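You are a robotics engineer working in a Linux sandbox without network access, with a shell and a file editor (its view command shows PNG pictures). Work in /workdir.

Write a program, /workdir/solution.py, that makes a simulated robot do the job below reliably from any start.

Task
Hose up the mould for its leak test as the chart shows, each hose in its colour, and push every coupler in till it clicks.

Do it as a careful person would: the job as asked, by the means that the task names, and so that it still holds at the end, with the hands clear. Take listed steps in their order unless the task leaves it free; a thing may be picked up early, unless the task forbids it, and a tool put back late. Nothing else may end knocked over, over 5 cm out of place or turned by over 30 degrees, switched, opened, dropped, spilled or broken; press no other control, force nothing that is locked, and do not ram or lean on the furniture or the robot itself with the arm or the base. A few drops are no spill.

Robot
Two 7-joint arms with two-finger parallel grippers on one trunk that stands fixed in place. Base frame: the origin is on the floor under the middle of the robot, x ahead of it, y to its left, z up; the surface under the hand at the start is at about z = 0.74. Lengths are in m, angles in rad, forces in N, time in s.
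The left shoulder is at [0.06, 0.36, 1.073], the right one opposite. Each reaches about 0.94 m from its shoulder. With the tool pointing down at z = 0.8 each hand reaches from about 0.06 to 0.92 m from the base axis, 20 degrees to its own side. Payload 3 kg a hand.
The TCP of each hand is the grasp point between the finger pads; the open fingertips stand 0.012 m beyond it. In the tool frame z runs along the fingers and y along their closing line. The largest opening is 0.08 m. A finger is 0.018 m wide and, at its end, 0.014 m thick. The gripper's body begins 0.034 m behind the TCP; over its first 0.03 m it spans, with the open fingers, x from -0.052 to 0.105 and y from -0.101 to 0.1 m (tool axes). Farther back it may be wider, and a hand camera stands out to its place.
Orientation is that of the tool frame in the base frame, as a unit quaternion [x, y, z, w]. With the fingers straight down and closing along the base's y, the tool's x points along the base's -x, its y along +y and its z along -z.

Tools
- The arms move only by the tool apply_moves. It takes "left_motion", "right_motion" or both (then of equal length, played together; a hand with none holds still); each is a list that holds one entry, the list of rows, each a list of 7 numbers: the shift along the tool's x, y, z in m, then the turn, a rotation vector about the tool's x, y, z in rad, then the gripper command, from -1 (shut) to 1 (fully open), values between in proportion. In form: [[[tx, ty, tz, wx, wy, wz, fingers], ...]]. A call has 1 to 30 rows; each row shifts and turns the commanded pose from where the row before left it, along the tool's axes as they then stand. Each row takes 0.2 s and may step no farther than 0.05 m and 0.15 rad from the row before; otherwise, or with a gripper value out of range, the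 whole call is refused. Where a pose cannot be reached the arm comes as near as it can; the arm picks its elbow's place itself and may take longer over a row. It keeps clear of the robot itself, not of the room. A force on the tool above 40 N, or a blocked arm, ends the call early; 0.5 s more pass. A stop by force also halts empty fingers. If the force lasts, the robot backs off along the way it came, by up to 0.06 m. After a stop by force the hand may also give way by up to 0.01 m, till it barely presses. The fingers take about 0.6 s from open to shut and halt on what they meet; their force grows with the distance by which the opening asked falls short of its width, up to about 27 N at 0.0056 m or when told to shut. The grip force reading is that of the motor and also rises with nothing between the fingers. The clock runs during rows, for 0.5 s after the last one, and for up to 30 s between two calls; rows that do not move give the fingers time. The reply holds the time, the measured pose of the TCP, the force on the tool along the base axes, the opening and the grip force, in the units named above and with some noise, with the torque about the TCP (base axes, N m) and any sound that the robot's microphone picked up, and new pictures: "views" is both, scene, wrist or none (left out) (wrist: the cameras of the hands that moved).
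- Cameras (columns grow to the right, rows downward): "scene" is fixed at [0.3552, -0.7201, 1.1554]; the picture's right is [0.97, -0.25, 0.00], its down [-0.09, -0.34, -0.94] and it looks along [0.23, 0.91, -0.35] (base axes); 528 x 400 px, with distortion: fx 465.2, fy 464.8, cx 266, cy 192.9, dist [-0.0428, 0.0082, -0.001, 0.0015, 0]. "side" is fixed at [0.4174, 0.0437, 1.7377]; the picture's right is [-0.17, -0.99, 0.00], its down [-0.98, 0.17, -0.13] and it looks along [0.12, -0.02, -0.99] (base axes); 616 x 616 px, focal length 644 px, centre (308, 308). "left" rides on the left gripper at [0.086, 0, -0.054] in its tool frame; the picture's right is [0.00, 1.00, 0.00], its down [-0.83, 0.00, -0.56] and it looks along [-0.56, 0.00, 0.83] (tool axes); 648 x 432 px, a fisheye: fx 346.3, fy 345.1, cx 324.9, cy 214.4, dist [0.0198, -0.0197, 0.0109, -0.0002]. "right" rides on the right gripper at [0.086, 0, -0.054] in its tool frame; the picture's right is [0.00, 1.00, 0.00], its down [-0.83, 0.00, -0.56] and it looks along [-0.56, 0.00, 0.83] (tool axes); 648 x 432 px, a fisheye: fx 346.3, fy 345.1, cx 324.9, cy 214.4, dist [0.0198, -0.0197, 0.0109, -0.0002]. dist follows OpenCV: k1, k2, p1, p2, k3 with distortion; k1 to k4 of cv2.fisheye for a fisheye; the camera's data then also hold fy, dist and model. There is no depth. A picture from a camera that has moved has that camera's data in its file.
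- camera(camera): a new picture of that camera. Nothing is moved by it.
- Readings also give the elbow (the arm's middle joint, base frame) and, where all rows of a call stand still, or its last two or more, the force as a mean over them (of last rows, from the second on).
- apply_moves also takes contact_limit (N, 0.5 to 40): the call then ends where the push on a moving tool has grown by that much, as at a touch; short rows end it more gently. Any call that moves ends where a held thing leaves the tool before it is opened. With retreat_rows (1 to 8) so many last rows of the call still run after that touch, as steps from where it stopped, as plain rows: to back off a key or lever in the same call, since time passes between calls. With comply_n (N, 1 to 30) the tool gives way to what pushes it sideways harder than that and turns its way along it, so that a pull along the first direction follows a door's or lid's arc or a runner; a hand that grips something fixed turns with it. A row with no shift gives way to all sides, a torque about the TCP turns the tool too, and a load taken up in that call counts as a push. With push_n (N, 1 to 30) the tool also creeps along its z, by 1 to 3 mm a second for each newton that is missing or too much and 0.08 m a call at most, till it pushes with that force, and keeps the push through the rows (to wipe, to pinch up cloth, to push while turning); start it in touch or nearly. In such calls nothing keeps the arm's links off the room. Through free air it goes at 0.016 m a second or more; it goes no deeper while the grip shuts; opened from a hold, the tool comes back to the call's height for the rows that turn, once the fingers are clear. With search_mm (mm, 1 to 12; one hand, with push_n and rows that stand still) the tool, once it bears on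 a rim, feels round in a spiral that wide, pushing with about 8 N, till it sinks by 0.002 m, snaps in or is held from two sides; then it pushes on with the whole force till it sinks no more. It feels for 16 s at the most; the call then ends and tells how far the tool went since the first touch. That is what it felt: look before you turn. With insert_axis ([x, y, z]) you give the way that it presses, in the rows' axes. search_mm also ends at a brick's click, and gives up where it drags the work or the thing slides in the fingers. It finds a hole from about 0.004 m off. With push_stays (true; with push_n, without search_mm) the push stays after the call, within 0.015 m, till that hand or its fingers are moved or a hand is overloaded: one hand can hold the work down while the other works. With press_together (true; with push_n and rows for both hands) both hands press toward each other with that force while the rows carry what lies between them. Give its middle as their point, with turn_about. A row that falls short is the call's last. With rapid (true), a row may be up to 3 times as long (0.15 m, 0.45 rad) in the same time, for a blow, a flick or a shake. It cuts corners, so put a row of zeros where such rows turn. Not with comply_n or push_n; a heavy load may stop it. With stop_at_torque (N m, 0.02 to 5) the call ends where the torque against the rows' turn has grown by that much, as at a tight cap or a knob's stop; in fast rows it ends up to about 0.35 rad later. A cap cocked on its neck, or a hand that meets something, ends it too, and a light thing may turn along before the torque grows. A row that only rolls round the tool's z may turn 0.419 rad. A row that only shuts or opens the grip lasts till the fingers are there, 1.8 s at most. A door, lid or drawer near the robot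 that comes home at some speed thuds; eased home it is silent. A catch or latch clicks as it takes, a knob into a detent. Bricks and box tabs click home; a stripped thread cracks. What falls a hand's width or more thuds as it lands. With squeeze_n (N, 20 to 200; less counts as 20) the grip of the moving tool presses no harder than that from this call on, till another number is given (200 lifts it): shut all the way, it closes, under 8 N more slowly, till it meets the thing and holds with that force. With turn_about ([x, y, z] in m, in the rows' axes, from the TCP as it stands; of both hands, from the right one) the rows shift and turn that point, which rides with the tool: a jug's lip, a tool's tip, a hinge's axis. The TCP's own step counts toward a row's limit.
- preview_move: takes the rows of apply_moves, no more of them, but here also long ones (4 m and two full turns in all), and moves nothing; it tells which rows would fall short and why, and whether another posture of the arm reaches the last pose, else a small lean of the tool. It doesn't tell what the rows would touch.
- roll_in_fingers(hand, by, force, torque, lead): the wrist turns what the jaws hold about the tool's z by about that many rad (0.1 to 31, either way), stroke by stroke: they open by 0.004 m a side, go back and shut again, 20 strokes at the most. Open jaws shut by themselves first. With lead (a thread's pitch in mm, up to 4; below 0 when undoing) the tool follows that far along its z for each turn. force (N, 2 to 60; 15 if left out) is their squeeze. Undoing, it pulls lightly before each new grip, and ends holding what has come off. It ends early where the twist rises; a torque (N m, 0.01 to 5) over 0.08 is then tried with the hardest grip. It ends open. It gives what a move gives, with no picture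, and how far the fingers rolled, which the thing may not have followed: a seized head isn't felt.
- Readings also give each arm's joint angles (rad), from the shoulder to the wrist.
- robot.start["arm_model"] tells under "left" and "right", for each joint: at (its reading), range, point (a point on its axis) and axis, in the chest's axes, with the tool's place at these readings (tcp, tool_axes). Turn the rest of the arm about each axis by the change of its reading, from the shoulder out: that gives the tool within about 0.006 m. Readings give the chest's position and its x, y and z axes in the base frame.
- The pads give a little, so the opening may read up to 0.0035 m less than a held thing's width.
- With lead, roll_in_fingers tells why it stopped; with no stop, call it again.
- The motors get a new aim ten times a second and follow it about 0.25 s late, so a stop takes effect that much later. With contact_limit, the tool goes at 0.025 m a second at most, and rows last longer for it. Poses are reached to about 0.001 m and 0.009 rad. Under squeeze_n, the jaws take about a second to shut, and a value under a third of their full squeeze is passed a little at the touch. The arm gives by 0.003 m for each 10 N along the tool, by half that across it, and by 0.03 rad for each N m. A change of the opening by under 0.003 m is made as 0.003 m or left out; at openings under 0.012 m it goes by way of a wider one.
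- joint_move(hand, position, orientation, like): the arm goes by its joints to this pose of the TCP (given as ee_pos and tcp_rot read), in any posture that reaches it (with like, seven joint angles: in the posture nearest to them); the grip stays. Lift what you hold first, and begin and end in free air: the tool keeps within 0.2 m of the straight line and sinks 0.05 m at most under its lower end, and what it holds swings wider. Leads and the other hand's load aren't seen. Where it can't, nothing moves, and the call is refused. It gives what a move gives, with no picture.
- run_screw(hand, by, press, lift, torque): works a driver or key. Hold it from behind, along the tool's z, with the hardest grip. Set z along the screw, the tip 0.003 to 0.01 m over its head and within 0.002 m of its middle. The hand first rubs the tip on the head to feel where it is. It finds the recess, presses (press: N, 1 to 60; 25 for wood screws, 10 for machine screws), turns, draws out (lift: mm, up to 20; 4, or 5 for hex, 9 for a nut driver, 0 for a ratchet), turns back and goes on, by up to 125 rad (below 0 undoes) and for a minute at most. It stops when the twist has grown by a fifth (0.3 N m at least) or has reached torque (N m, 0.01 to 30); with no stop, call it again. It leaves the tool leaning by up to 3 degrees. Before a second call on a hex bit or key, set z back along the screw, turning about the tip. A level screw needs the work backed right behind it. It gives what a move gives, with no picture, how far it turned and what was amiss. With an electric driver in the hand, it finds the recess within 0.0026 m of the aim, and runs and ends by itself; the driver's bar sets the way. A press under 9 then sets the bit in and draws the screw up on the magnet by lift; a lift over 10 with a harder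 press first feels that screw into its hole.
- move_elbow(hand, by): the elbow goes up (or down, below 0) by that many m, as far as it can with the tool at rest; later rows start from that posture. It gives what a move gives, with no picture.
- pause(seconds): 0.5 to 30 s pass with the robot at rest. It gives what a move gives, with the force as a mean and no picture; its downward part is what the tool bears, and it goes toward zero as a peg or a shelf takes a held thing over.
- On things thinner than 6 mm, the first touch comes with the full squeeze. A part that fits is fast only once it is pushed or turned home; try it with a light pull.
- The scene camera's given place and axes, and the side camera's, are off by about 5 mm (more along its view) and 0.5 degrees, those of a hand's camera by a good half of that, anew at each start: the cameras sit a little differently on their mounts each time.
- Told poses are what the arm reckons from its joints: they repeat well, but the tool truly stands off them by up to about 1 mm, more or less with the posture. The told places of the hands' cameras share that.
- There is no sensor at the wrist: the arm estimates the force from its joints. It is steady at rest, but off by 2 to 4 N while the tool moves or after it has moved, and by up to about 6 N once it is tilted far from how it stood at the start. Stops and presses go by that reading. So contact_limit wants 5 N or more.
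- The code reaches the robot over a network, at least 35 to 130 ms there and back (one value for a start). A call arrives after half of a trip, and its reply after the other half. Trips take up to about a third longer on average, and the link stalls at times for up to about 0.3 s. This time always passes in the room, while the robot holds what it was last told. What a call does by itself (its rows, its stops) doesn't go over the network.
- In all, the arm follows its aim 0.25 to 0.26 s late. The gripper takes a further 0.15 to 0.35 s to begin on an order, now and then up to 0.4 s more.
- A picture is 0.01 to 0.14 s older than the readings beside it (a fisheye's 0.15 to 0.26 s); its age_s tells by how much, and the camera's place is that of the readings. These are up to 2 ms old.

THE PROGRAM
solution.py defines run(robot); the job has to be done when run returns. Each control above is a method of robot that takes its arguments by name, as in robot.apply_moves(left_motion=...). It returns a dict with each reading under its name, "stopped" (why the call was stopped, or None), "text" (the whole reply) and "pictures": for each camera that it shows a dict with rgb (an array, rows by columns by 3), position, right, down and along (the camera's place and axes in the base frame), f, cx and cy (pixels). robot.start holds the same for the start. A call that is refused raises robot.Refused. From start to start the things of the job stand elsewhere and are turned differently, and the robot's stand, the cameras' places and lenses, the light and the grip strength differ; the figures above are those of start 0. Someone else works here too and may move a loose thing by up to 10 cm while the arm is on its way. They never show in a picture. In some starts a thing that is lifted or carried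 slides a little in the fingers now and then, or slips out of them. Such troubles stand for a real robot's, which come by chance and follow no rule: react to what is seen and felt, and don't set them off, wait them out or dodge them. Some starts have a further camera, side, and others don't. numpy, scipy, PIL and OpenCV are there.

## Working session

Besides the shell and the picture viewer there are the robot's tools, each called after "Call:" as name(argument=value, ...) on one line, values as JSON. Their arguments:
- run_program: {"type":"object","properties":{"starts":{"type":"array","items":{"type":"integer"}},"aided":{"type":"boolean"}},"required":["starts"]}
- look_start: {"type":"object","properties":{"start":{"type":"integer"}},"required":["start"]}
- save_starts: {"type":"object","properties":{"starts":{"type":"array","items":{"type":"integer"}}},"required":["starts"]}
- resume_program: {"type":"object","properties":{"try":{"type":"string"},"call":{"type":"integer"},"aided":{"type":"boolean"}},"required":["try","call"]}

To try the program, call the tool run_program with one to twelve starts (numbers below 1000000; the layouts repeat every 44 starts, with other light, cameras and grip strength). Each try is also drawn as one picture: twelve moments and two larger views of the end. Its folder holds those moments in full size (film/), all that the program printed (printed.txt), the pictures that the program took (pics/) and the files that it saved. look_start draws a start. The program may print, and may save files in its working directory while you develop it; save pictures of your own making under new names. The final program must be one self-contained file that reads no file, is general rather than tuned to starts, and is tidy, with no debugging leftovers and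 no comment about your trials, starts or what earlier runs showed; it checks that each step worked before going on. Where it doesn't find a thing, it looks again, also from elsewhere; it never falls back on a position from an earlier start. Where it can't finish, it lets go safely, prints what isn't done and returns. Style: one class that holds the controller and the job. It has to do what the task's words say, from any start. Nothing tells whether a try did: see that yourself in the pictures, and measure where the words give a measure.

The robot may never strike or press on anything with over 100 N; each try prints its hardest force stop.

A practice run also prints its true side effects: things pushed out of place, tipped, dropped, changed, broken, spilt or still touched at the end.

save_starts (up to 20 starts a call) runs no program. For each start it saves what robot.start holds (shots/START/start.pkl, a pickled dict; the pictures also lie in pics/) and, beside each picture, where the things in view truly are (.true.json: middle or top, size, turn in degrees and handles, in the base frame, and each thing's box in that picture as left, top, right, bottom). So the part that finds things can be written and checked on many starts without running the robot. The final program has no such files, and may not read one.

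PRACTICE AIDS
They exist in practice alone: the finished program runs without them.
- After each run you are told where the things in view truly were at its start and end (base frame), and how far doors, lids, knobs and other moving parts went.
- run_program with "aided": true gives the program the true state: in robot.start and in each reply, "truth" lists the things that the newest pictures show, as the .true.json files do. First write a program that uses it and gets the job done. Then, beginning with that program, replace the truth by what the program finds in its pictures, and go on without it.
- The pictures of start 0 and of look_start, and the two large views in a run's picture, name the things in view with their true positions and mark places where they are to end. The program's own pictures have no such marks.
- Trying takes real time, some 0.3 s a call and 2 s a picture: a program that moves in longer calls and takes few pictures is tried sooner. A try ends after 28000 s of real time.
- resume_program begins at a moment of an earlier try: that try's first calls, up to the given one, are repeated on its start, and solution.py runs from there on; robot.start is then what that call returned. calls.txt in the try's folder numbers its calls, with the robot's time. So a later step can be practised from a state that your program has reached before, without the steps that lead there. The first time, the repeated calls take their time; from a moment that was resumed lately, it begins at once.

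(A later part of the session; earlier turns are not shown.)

View /workdir/runs/042_start50064/film.png

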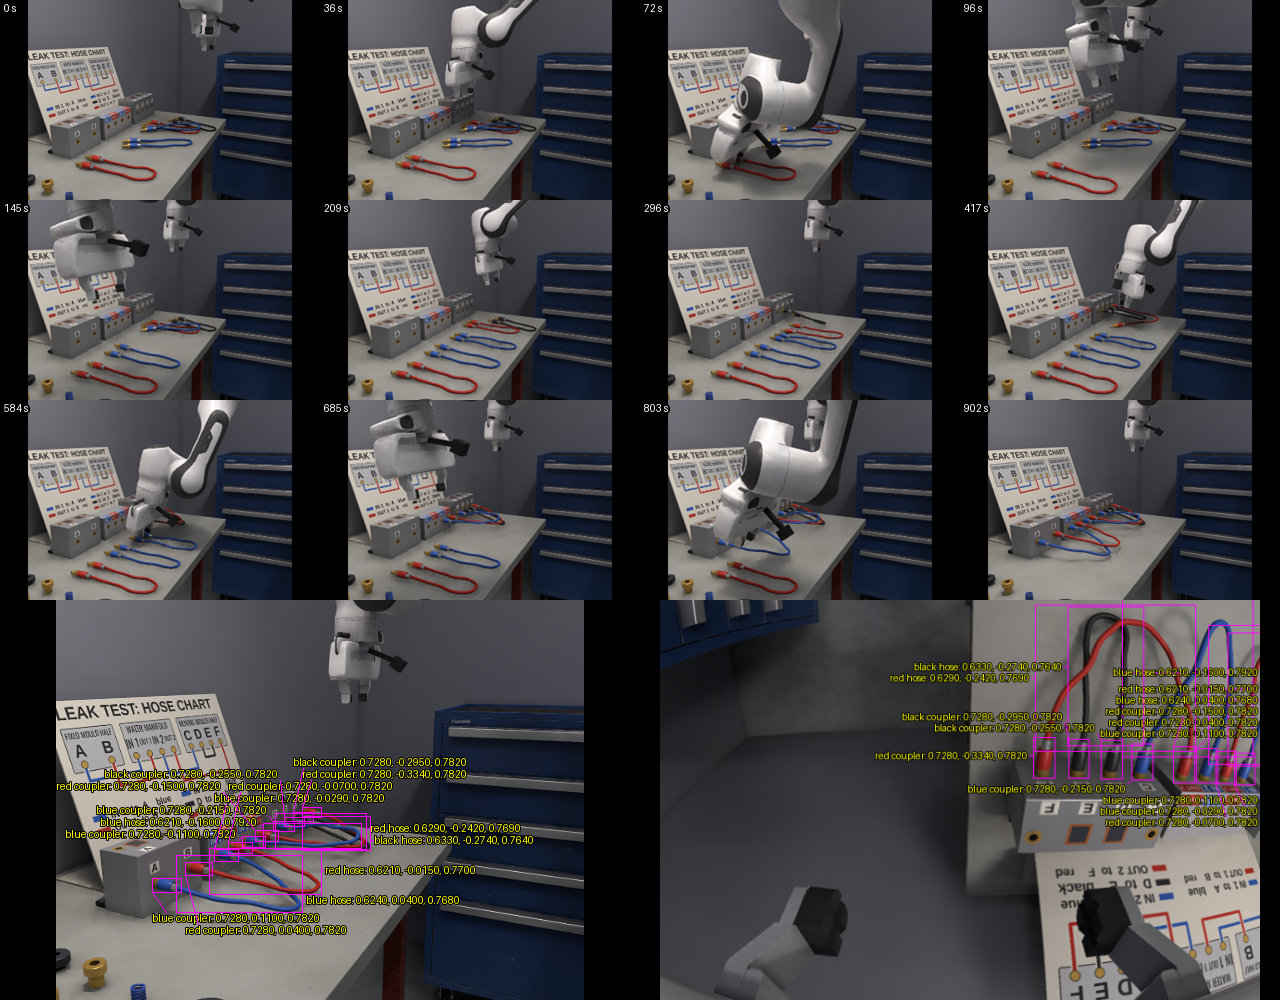

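Call:
run_program(starts=[50094,50095,50096,50097,50098,50099,50100,50101,50102,50103,50104])

```text
start 50094: the program ran to its end; ended at 653 s after 279 calls; force stops 0; side effects: none; picture: runs/043_start50094/film.png
truly, at the start (base frame, m): blue hose middle [0.615, -0.09, 0.744]; blue coupler middle [0.723, -0.065, 0.748], turned -88.0 degrees; blue coupler middle [0.725, -0.107, 0.748], turned -88.0 degrees; blue hose middle [0.633, -0.004, 0.744]; blue coupler middle [0.742, 0.019, 0.748], turned -89.0 degrees; blue coupler middle [0.743, -0.023, 0.748], turned -89.0 degrees; red hose middle [0.601, 0.073, 0.744]; red coupler middle [0.705, 0.111, 0.748], turned -81.0 degrees; red coupler middle [0.712, 0.069, 0.748], turned -81.0 degrees; red hose middle [0.634, -0.215, 0.744]; red coupler middle [0.741, -0.185, 0.748], turned -85.0 degrees; red coupler middle [0.744, -0.227, 0.748], turned -85.0 degrees; black hose middle [0.597, -0.338, 0.744]; black coupler middle [0.684, -0.29, 0.748], turned -73.0 degrees; black coupler middle [0.696, -0.33, 0.748], turned -73.0 degrees; locating ring middle [0.575, 0.28, 0.745], turned -90.0 degrees
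truly, at the end (base frame, m): blue hose middle [0.671, -0.163, 0.77]; blue coupler middle [0.778, -0.11, 0.782], turned -90.0 degrees; blue coupler middle [0.778, -0.215, 0.782], turned -90.0 degrees; blue hose middle [0.674, 0.04, 0.767]; blue coupler middle [0.778, 0.11, 0.782], turned -89.0 degrees; blue coupler middle [0.778, -0.029, 0.782], turned -91.0 degrees; red hose middle [0.671, -0.015, 0.769]; red coupler middle [0.778, 0.04, 0.782], turned -90.0 degrees; red coupler middle [0.778, -0.07, 0.781], turned -90.0 degrees; red hose middle [0.679, -0.243, 0.77]; red coupler middle [0.778, -0.15, 0.782], turned -89.0 degrees; red coupler middle [0.778, -0.334, 0.782], turned -91.0 degrees; black hose middle [0.682, -0.274, 0.767]; black coupler middle [0.778, -0.255, 0.782], turned -90.0 degrees; black coupler middle [0.778, -0.295, 0.782], turned -90.0 degrees; sprue bush middle [0.648, 0.445, 0.759], turned -90.0 degrees

start 50095: the program ran to its end; ended at 1116 s after 446 calls; force stops 0; side effects: none; picture: runs/043_start50095/film.png
truly, at the start (base frame, m): blue hose middle [0.541, 0.112, 0.744]; blue coupler middle [0.649, 0.142, 0.748], turned -85.0 degrees; blue coupler middle [0.652, 0.1, 0.748], turned -85.0 degrees; blue hose middle [0.565, 0.233, 0.744]; blue coupler middle [0.677, 0.229, 0.748], turned -107.0 degrees; blue coupler middle [0.665, 0.189, 0.748], turned -107.0 degrees; red hose middle [0.478, 0.339, 0.744]; red coupler middle [0.584, 0.305, 0.748], turned -119.0 degrees; red coupler middle [0.564, 0.268, 0.748], turned -119.0 degrees; red hose middle [0.551, -0.01, 0.753]; red coupler middle [0.651, 0.018, 0.75], turned 115.0 degrees; red coupler middle [0.659, -0.02, 0.749], turned 77.0 degrees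; black hose middle [0.634, -0.02, 0.756]; black coupler middle [0.656, -0.116, 0.75], turned -179.0 degrees; black coupler middle [0.634, -0.117, 0.748], turned -168.0 degrees; return spring middle [0.605, 0.485, 0.75], turned -90.0 degrees
truly, at the end (base frame, m): blue hose middle [0.621, 0.036, 0.772]; blue coupler middle [0.728, 0.09, 0.782], turned -90.0 degrees; blue coupler middle [0.728, -0.015, 0.782], turned -90.0 degrees; blue hose middle [0.624, 0.236, 0.767]; blue coupler middle [0.728, 0.31, 0.782], turned -89.0 degrees; blue coupler middle [0.728, 0.17, 0.782], turned -90.0 degrees; red hose middle [0.621, 0.186, 0.768]; red coupler middle [0.728, 0.24, 0.782], turned -90.0 degrees; red coupler middle [0.727, 0.13, 0.781], turned -90.0 degrees; red hose middle [0.629, -0.042, 0.773]; red coupler middle [0.728, -0.134, 0.782], turned 88.0 degrees; red coupler middle [0.728, 0.05, 0.782], turned 91.0 degrees; black hose middle [0.632, -0.074, 0.767]; black coupler middle [0.728, -0.055, 0.782], turned -90.0 degrees; black coupler middle [0.728, -0.095, 0.782], turned -90.0 degrees; guide bush middle [0.67, 0.48, 0.753], turned -90.0 degrees

start 50096: the program ran to its end; ended at 788 s after 327 calls; force stops 0; side effects: none; picture: runs/043_start50096/film.png
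truly, at the start (base frame, m): blue hose middle [0.487, 0.017, 0.744]; blue coupler middle [0.579, 0.08, 0.748], turned -66.0 degrees; blue coupler middle [0.596, 0.042, 0.748], turned -66.0 degrees; blue hose middle [0.539, 0.181, 0.747]; blue coupler middle [0.648, 0.175, 0.748], turned -103.0 degrees; blue coupler middle [0.645, 0.148, 0.748], turned -97.0 degrees; red hose middle [0.513, 0.21, 0.746]; red coupler middle [0.594, 0.285, 0.748], turned -58.0 degrees; red coupler middle [0.614, 0.256, 0.748], turned -55.0 degrees; red hose middle [0.519, -0.092, 0.744]; red coupler middle [0.618, -0.041, 0.748], turned -74.0 degrees; red coupler middle [0.629, -0.082, 0.748], turned -74.0 degrees; black hose middle [0.528, -0.172, 0.744]; black coupler middle [0.624, -0.146, 0.748], turned -87.0 degrees; black coupler middle [0.626, -0.188, 0.748], turned -87.0 degrees; guide bush middle [0.62, 0.43, 0.753], turned -90.0 degrees
truly, at the end (base frame, m): blue hose middle [0.571, -0.014, 0.77]; blue coupler middle [0.678, 0.04, 0.782], turned -90.0 degrees; blue coupler middle [0.678, -0.065, 0.782], turned -90.0 degrees; blue hose middle [0.574, 0.19, 0.766]; blue coupler middle [0.678, 0.26, 0.782], turned -89.0 degrees; blue coupler middle [0.678, 0.12, 0.782], turned -90.0 degrees; red hose middle [0.571, 0.135, 0.769]; red coupler middle [0.678, 0.19, 0.781], turned -90.0 degrees; red coupler middle [0.678, 0.08, 0.782], turned -90.0 degrees; red hose middle [0.579, -0.093, 0.771]; red coupler middle [0.678, 0.0, 0.782], turned -89.0 degrees; red coupler middle [0.678, -0.184, 0.782], turned -91.0 degrees; black hose middle [0.582, -0.124, 0.768]; black coupler middle [0.678, -0.105, 0.782], turned -90.0 degrees; black coupler middle [0.678, -0.145, 0.782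], turned -90.0 degrees; guide bush middle [0.62, 0.43, 0.753], turned -90.0 degrees

start 50097: the program ran to its end; ended at 786 s after 324 calls; force stops 0; side effects: none; picture: runs/043_start50097/film.png
truly, at the start (base frame, m): blue hose middle [0.565, 0.008, 0.744]; blue coupler middle [0.667, 0.053, 0.748], turned -77.0 degrees; blue coupler middle [0.676, 0.012, 0.748], turned -77.0 degrees; blue hose middle [0.573, 0.191, 0.744]; blue coupler middle [0.684, 0.203, 0.748], turned -95.0 degrees; blue coupler middle [0.681, 0.164, 0.748], turned -93.0 degrees; red hose middle [0.501, 0.296, 0.748]; red coupler middle [0.603, 0.263, 0.75], turned 77.0 degrees; red coupler middle [0.571, 0.216, 0.754], turned 36.0 degrees; red hose middle [0.535, 0.002, 0.754]; red coupler middle [0.634, -0.038, 0.748], turned 76.0 degrees; red coupler middle [0.623, -0.058, 0.749], turned 47.0 degrees; black hose middle [0.61, -0.152, 0.759]; black coupler middle [0.651, -0.239, 0.75], turned 61.0 degrees; black coupler middle [0.623, -0.247, 0.748], turned 3.0 degrees; return spring middle [0.605, 0.435, 0.75], turned -90.0 degrees
truly, at the end (base frame, m): blue hose middle [0.621, -0.014, 0.769]; blue coupler middle [0.728, 0.04, 0.782], turned -90.0 degrees; blue coupler middle [0.728, -0.065, 0.782], turned -90.0 degrees; blue hose middle [0.624, 0.19, 0.769]; blue coupler middle [0.728, 0.26, 0.782], turned -90.0 degrees; blue coupler middle [0.728, 0.12, 0.782], turned -90.0 degrees; red hose middle [0.621, 0.135, 0.777]; red coupler middle [0.728, 0.08, 0.782], turned 90.0 degrees; red coupler middle [0.728, 0.19, 0.782], turned 90.0 degrees; red hose middle [0.629, -0.093, 0.768]; red coupler middle [0.728, 0.0, 0.782], turned -89.0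 degrees; red coupler middle [0.728, -0.185, 0.782], turned -91.0 degrees; black hose middle [0.63, -0.126, 0.78]; black coupler middle [0.728, -0.145, 0.782], turned 90.0 degrees; black coupler middle [0.728, -0.105, 0.782], turned 90.0 degrees; guide bush middle [0.67, 0.43, 0.753], turned -90.0 degrees

start 50098: the program ran to its end; ended at 823 s after 323 calls; force stops 0; side effects: none; picture: runs/043_start50098/film.png
truly, at the start (base frame, m): blue hose middle [0.473, -0.052, 0.744]; blue coupler middle [0.574, -0.006, 0.748], turned -76.0 degrees; blue coupler middle [0.584, -0.047, 0.748], turned -76.0 degrees; blue hose middle [0.452, 0.092, 0.748]; blue coupler middle [0.564, 0.096, 0.749], turned -100.0 degrees; blue coupler middle [0.554, 0.041, 0.749], turned -106.0 degrees; red hose middle [0.494, 0.106, 0.749]; red coupler middle [0.581, 0.172, 0.748], turned -64.0 degrees; red coupler middle [0.594, 0.152, 0.748], turned -54.0 degrees; red hose middle [0.408, -0.162, 0.744]; red coupler middle [0.518, -0.143, 0.748], turned -91.0 degrees; red coupler middle [0.517, -0.185, 0.748], turned -91.0 degrees; black hose middle [0.42, -0.242, 0.744]; black coupler middle [0.519, -0.238, 0.748], turned -99.0 degrees; black coupler middle [0.513, -0.279, 0.748], turned -99.0 degrees; guide bush middle [0.57, 0.33, 0.753], turned -90.0 degrees
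truly, at the end (base frame, m): blue hose middle [0.521, -0.113, 0.77]; blue coupler middle [0.628, -0.06, 0.782], turned -90.0 degrees; blue coupler middle [0.628, -0.165, 0.782], turned -90.0 degrees; blue hose middle [0.524, 0.091, 0.773]; blue coupler middle [0.628, 0.021, 0.782], turned 89.0 degrees; blue coupler middle [0.628, 0.16, 0.782], turned 91.0 degrees; red hose middle [0.521, 0.035, 0.772]; red coupler middle [0.628, 0.09, 0.782], turned -90.0 degrees; red coupler middle [0.628, -0.02, 0.782], turned -90.0 degrees; red hose middle [0.529, -0.193, 0.77]; red coupler middle [0.628, -0.1, 0.782], turned -89.0 degrees; red coupler middle [0.628, -0.284, 0.782], turned -91.0 degrees; black hose middle [0.532, -0.224, 0.767]; black coupler middle [0.628, -0.205, 0.782], turned -90.0 degrees; black coupler middle [0.628, -0.245, 0.782], turned -90.0 degrees; mould leaflet middle [0.793, 0.525, 0.873], turned -90.0 degrees

start 50099: the program ran to its end; ended at 737 s after 305 calls; force stops 0; side effects: none; picture: runs/043_start50099/film.png
truly, at the start (base frame, m): blue hose middle [0.552, -0.131, 0.744]; blue coupler middle [0.661, -0.108, 0.748], turned -89.0 degrees; blue coupler middle [0.661, -0.15, 0.748], turned -89.0 degrees; blue hose middle [0.556, 0.071, 0.744]; blue coupler middle [0.662, 0.038, 0.748], turned -118.0 degrees; blue coupler middle [0.643, 0.001, 0.748], turned -118.0 degrees; red hose middle [0.645, 0.178, 0.744]; red coupler middle [0.752, 0.209, 0.748], turned -85.0 degrees; red coupler middle [0.755, 0.167, 0.748], turned -85.0 degrees; red hose middle [0.566, -0.205, 0.744]; red coupler middle [0.677, -0.215, 0.748], turned -106.0 degrees; red coupler middle [0.665, -0.255, 0.748], turned -106.0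 degrees; black hose middle [0.53, -0.369, 0.744]; black coupler middle [0.608, -0.307, 0.748], turned -64.0 degrees; black coupler middle [0.627, -0.345, 0.748], turned -64.0 degrees; locating ring middle [0.525, 0.28, 0.745], turned -90.0 degrees
truly, at the end (base frame, m): blue hose middle [0.621, -0.164, 0.77]; blue coupler middle [0.728, -0.11, 0.782], turned -90.0 degrees; blue coupler middle [0.728, -0.215, 0.782], turned -90.0 degrees; blue hose middle [0.624, 0.04, 0.766]; blue coupler middle [0.728, 0.11, 0.782], turned -89.0 degrees; blue coupler middle [0.728, -0.03, 0.782], turned -90.0 degrees; red hose middle [0.621, -0.016, 0.769]; red coupler middle [0.728, 0.04, 0.781], turned -89.0 degrees; red coupler middle [0.728, -0.07, 0.782], turned -90.0 degrees; red hose middle [0.628, -0.243, 0.771]; red coupler middle [0.728, -0.151, 0.782], turned -88.0 degrees; red coupler middle [0.728, -0.335, 0.782], turned -91.0 degrees; black hose middle [0.632, -0.274, 0.767]; black coupler middle [0.728, -0.255, 0.782], turned -90.0 degrees; black coupler middle [0.728, -0.295, 0.782], turned -90.0 degrees; sprue bush middle [0.598, 0.445, 0.759], turned -90.0 degrees

start 50100: the program ran to its end; ended at 816 s after 335 calls; force stops 0; side effects: none; picture: runs/043_start50100/film.png
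truly, at the start (base frame, m): blue hose middle [0.618, 0.094, 0.751]; blue coupler middle [0.711, 0.141, 0.75], turned 124.0 degrees; blue coupler middle [0.726, 0.11, 0.748], turned 93.0 degrees; blue hose middle [0.579, 0.238, 0.744]; blue coupler middle [0.69, 0.242, 0.748], turned -98.0 degrees; blue coupler middle [0.684, 0.201, 0.748], turned -98.0 degrees; red hose middle [0.607, 0.335, 0.744]; red coupler middle [0.708, 0.383, 0.748], turned -75.0 degrees; red coupler middle [0.718, 0.342, 0.748], turned -75.0 degrees; red hose middle [0.568, 0.071, 0.748]; red coupler middle [0.666, 0.024, 0.749], turned -127.0 degrees; red coupler middle [0.651, -0.001, 0.748], turned -120.0 degrees; black hose middle [0.598, -0.126, 0.744]; black coupler middle [0.685, -0.076, 0.748], turned -72.0 degrees; black coupler middle [0.698, -0.116, 0.748], turned -72.0 degrees; locating ring middle [0.575, 0.48, 0.745], turned -90.0 degrees
truly, at the end (base frame, m): blue hose middle [0.671, 0.038, 0.776]; blue coupler middle [0.778, -0.015, 0.782], turned 90.0 degrees; blue coupler middle [0.778, 0.09, 0.782], turned 90.0 degrees; blue hose middle [0.674, 0.24, 0.767]; blue coupler middle [0.778, 0.31, 0.782], turned -90.0 degrees; blue coupler middle [0.778, 0.17, 0.782], turned -90.0 degrees; red hose middle [0.671, 0.185, 0.77]; red coupler middle [0.778, 0.24, 0.782], turned -90.0 degrees; red coupler middle [0.778, 0.13, 0.782], turned -90.0 degrees; red hose middle [0.678, -0.043, 0.772]; red coupler middle [0.778, 0.05, 0.782], turned -89.0 degrees; red coupler middle [0.778, -0.135, 0.782], turned -91.0 degrees; black hose middle [0.681, -0.073, 0.769]; black coupler middle [0.778, -0.055, 0.782], turned -90.0 degrees; black coupler middle [0.778, -0.095, 0.782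], turned -90.0 degrees; guide bush middle [0.72, 0.48, 0.753], turned -90.0 degrees

start 50101: the program ran to its end; ended at 742 s after 308 calls; force stops 0; side effects: none; picture: runs/043_start50101/film.png
truly, at the start (base frame, m): blue hose middle [0.498, 0.069, 0.751]; blue coupler middle [0.594, 0.025, 0.749], turned 72.0 degrees; blue coupler middle [0.57, -0.011, 0.748], turned 36.0 degrees; blue hose middle [0.424, 0.095, 0.748]; blue coupler middle [0.534, 0.115, 0.748], turned -90.0 degrees; blue coupler middle [0.532, 0.08, 0.749], turned -86.0 degrees; red hose middle [0.452, 0.18, 0.744]; red coupler middle [0.535, 0.253, 0.748], turned -60.0 degrees; red coupler middle [0.556, 0.217, 0.748], turned -60.0 degrees; red hose middle [0.461, -0.09, 0.744]; red coupler middle [0.571, -0.074, 0.748], turned -93.0 degrees; red coupler middle [0.569, -0.116, 0.748], turned -92.0 degrees; black hose middle [0.451, -0.232, 0.744]; black coupler middle [0.535, -0.179, 0.748], turned -70.0 degrees; black coupler middle [0.55, -0.218, 0.748], turned -69.0 degrees; guide bush middle [0.57, 0.38, 0.753], turned -90.0 degrees
truly, at the end (base frame, m): blue hose middle [0.521, -0.062, 0.777]; blue coupler middle [0.628, -0.115, 0.782], turned 90.0 degrees; blue coupler middle [0.628, -0.01, 0.782], turned 90.0 degrees; blue hose middle [0.524, 0.14, 0.767]; blue coupler middle [0.628, 0.21, 0.782], turned -89.0 degrees; blue coupler middle [0.628, 0.07, 0.782], turned -90.0 degrees; red hose middle [0.521, 0.085, 0.77]; red coupler middle [0.628, 0.14, 0.782], turned -90.0 degrees; red coupler middle [0.628, 0.03, 0.782], turned -90.0 degrees; red hose middle [0.528, -0.143, 0.773]; red coupler middle [0.628, -0.05, 0.782], turned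 -89.0 degrees; red coupler middle [0.628, -0.235, 0.782], turned -91.0 degrees; black hose middle [0.531, -0.174, 0.77]; black coupler middle [0.628, -0.155, 0.782], turned -90.0 degrees; black coupler middle [0.628, -0.195, 0.782], turned -90.0 degrees; knurled nut middle [0.638, 0.44, 0.748], turned 90.0 degrees

start 50102: the program ran to its end; ended at 664 s after 283 calls; force stops 0; side effects: none; picture: runs/043_start50102/film.png
truly, at the start (base frame, m): blue hose middle [0.467, 0.092, 0.744]; blue coupler middle [0.578, 0.088, 0.748], turned -103.0 degrees; blue coupler middle [0.569, 0.048, 0.748], turned -103.0 degrees; blue hose middle [0.517, 0.212, 0.75]; blue coupler middle [0.624, 0.176, 0.748], turned -121.0 degrees; blue coupler middle [0.592, 0.127, 0.748], turned -128.0 degrees; red hose middle [0.509, 0.241, 0.746]; red coupler middle [0.589, 0.32, 0.748], turned -56.0 degrees; red coupler middle [0.612, 0.279, 0.749], turned -59.0 degrees; red hose middle [0.519, 0.003, 0.744]; red coupler middle [0.625, -0.03, 0.748], turned -118.0 degrees; red coupler middle [0.605, -0.067, 0.748], turned -118.0 degrees; black hose middle [0.5, -0.165, 0.744]; black coupler middle [0.599, -0.178, 0.748], turned -109.0 degrees; black coupler middle [0.585, -0.217, 0.748], turned -109.0 degrees; guide bush middle [0.62, 0.43, 0.753], turned -90.0 degrees
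truly, at the end (base frame, m): blue hose middle [0.571, -0.014, 0.771]; blue coupler middle [0.678, 0.04, 0.782], turned -90.0 degrees; blue coupler middle [0.678, -0.065, 0.782], turned -90.0 degrees; blue hose middle [0.574, 0.19, 0.767]; blue coupler middle [0.678, 0.26, 0.782], turned -89.0 degrees; blue coupler middle [0.678, 0.12, 0.782], turned -90.0 degrees; red hose middle [0.571, 0.134, 0.77]; red coupler middle [0.678, 0.19, 0.782], turned -90.0 degrees; red coupler middle [0.678, 0.08, 0.782], turned -90.0 degrees; red hose middle [0.578, -0.093, 0.771]; red coupler middle [0.678, -0.001, 0.782], turned -88.0 degrees; red coupler middle [0.678, -0.185, 0.782], turned -91.0 degrees; black hose middle [0.582, -0.124, 0.768]; black coupler middle [0.678, -0.105, 0.782], turned -90.0 degrees; black coupler middle [0.678, -0.145, 0.782], turned -90.0 degrees; guide bush middle [0.62, 0.43, 0.753], turned -90.0 degrees

start 50103: the program ran to its end; ended at 762 s after 307 calls; force stops 0; side effects: none; picture: runs/043_start50103/film.png
truly, at the start (base frame, m): blue hose middle [0.471, 0.001, 0.744]; blue coupler middle [0.582, 0.006, 0.748], turned -98.0 degrees; blue coupler middle [0.576, -0.036, 0.748], turned -98.0 degrees; blue hose middle [0.526, 0.144, 0.744]; blue coupler middle [0.63, 0.188, 0.748], turned -100.0 degrees; blue coupler middle [0.623, 0.147, 0.748], turned -100.0 degrees; red hose middle [0.428, 0.156, 0.744]; red coupler middle [0.522, 0.216, 0.748], turned -68.0 degrees; red coupler middle [0.537, 0.177, 0.748], turned -68.0 degrees; red hose middle [0.46, -0.102, 0.744]; red coupler middle [0.57, -0.083, 0.748], turned -91.0 degrees; red coupler middle [0.568, -0.125, 0.748], turned -91.0 degrees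; black hose middle [0.544, -0.181, 0.744]; black coupler middle [0.642, -0.162, 0.748], turned -91.0 degrees; black coupler middle [0.641, -0.204, 0.748], turned -91.0 degrees; locating ring middle [0.475, 0.38, 0.745], turned -90.0 degrees
truly, at the end (base frame, m): blue hose middle [0.571, -0.063, 0.771]; blue coupler middle [0.678, -0.01, 0.782], turned -89.0 degrees; blue coupler middle [0.678, -0.115, 0.782], turned -90.0 degrees; blue hose middle [0.58, 0.122, 0.763]; blue coupler middle [0.678, 0.21, 0.782], turned -90.0 degrees; blue coupler middle [0.678, 0.07, 0.782], turned -91.0 degrees; red hose middle [0.571, 0.084, 0.77]; red coupler middle [0.678, 0.14, 0.782], turned -89.0 degrees; red coupler middle [0.678, 0.03, 0.782], turned -90.0 degrees; red hose middle [0.579, -0.143, 0.77]; red coupler middle [0.678, -0.05, 0.782], turned -89.0 degrees; red coupler middle [0.678, -0.234, 0.782], turned -91.0 degrees; black hose middle [0.582, -0.174, 0.767]; black coupler middle [0.678, -0.155, 0.782], turned -90.0 degrees; black coupler middle [0.678, -0.195, 0.782], turned -90.0 degrees; guide bush middle [0.62, 0.44, 0.753], turned -90.0 degrees

start 50104: the program ran to its end; ended at 771 s after 320 calls; force stops 0; side effects: none; picture: runs/043_start50104/film.png
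truly, at the start (base frame, m): blue hose middle [0.421, 0.034, 0.749]; blue coupler middle [0.527, 0.016, 0.748], turned 88.0 degrees; blue coupler middle [0.52, -0.006, 0.75], turned 59.0 degrees; blue hose middle [0.515, 0.089, 0.744]; blue coupler middle [0.62, 0.123, 0.748], turned -82.0 degrees; blue coupler middle [0.625, 0.095, 0.748], turned -76.0 degrees; red hose middle [0.467, 0.232, 0.744]; red coupler middle [0.577, 0.244, 0.748], turned -95.0 degrees; red coupler middle [0.574, 0.202, 0.748], turned -95.0 degrees; red hose middle [0.477, -0.126, 0.744]; red coupler middle [0.575, -0.075, 0.748], turned -73.0 degrees; red coupler middle [0.587, -0.115, 0.748], turned -73.0 degrees; black hose middle [0.471, -0.199, 0.744]; black coupler middle [0.565, -0.165, 0.748], turned -82.0 degrees; black coupler middle [0.571, -0.207, 0.748], turned -82.0 degrees; guide bush middle [0.62, 0.38, 0.753], turned -90.0 degrees
truly, at the end (base frame, m): blue hose middle [0.57, -0.062, 0.776]; blue coupler middle [0.677, -0.115, 0.781], turned 90.0 degrees; blue coupler middle [0.678, -0.01, 0.782], turned 90.0 degrees; blue hose middle [0.574, 0.14, 0.767]; blue coupler middle [0.678, 0.21, 0.782], turned -89.0 degrees; blue coupler middle [0.678, 0.07, 0.782], turned -90.0 degrees; red hose middle [0.571, 0.085, 0.77]; red coupler middle [0.678, 0.14, 0.782], turned -90.0 degrees; red coupler middle [0.678, 0.03, 0.782], turned -90.0 degrees; red hose middle [0.578, -0.143, 0.771]; red coupler middle [0.678, -0.05, 0.782], turned -89.0 degrees; red coupler middle [0.678, -0.235, 0.782], turned -91.0 degrees; black hose middle [0.582, -0.174, 0.768]; black coupler middle [0.678, -0.155, 0.782], turned -90.0 degrees; black coupler middle [0.678, -0.195, 0.782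], turned -90.0 degrees; guide bush middle [0.62, 0.44, 0.753], turned -90.0 degrees
```

```bash
cd /workdir && cat runs/043_*/printed.txt | wc -c && cmp solution.py tmp/final_042.py && echo same
```

```text
0
same
```

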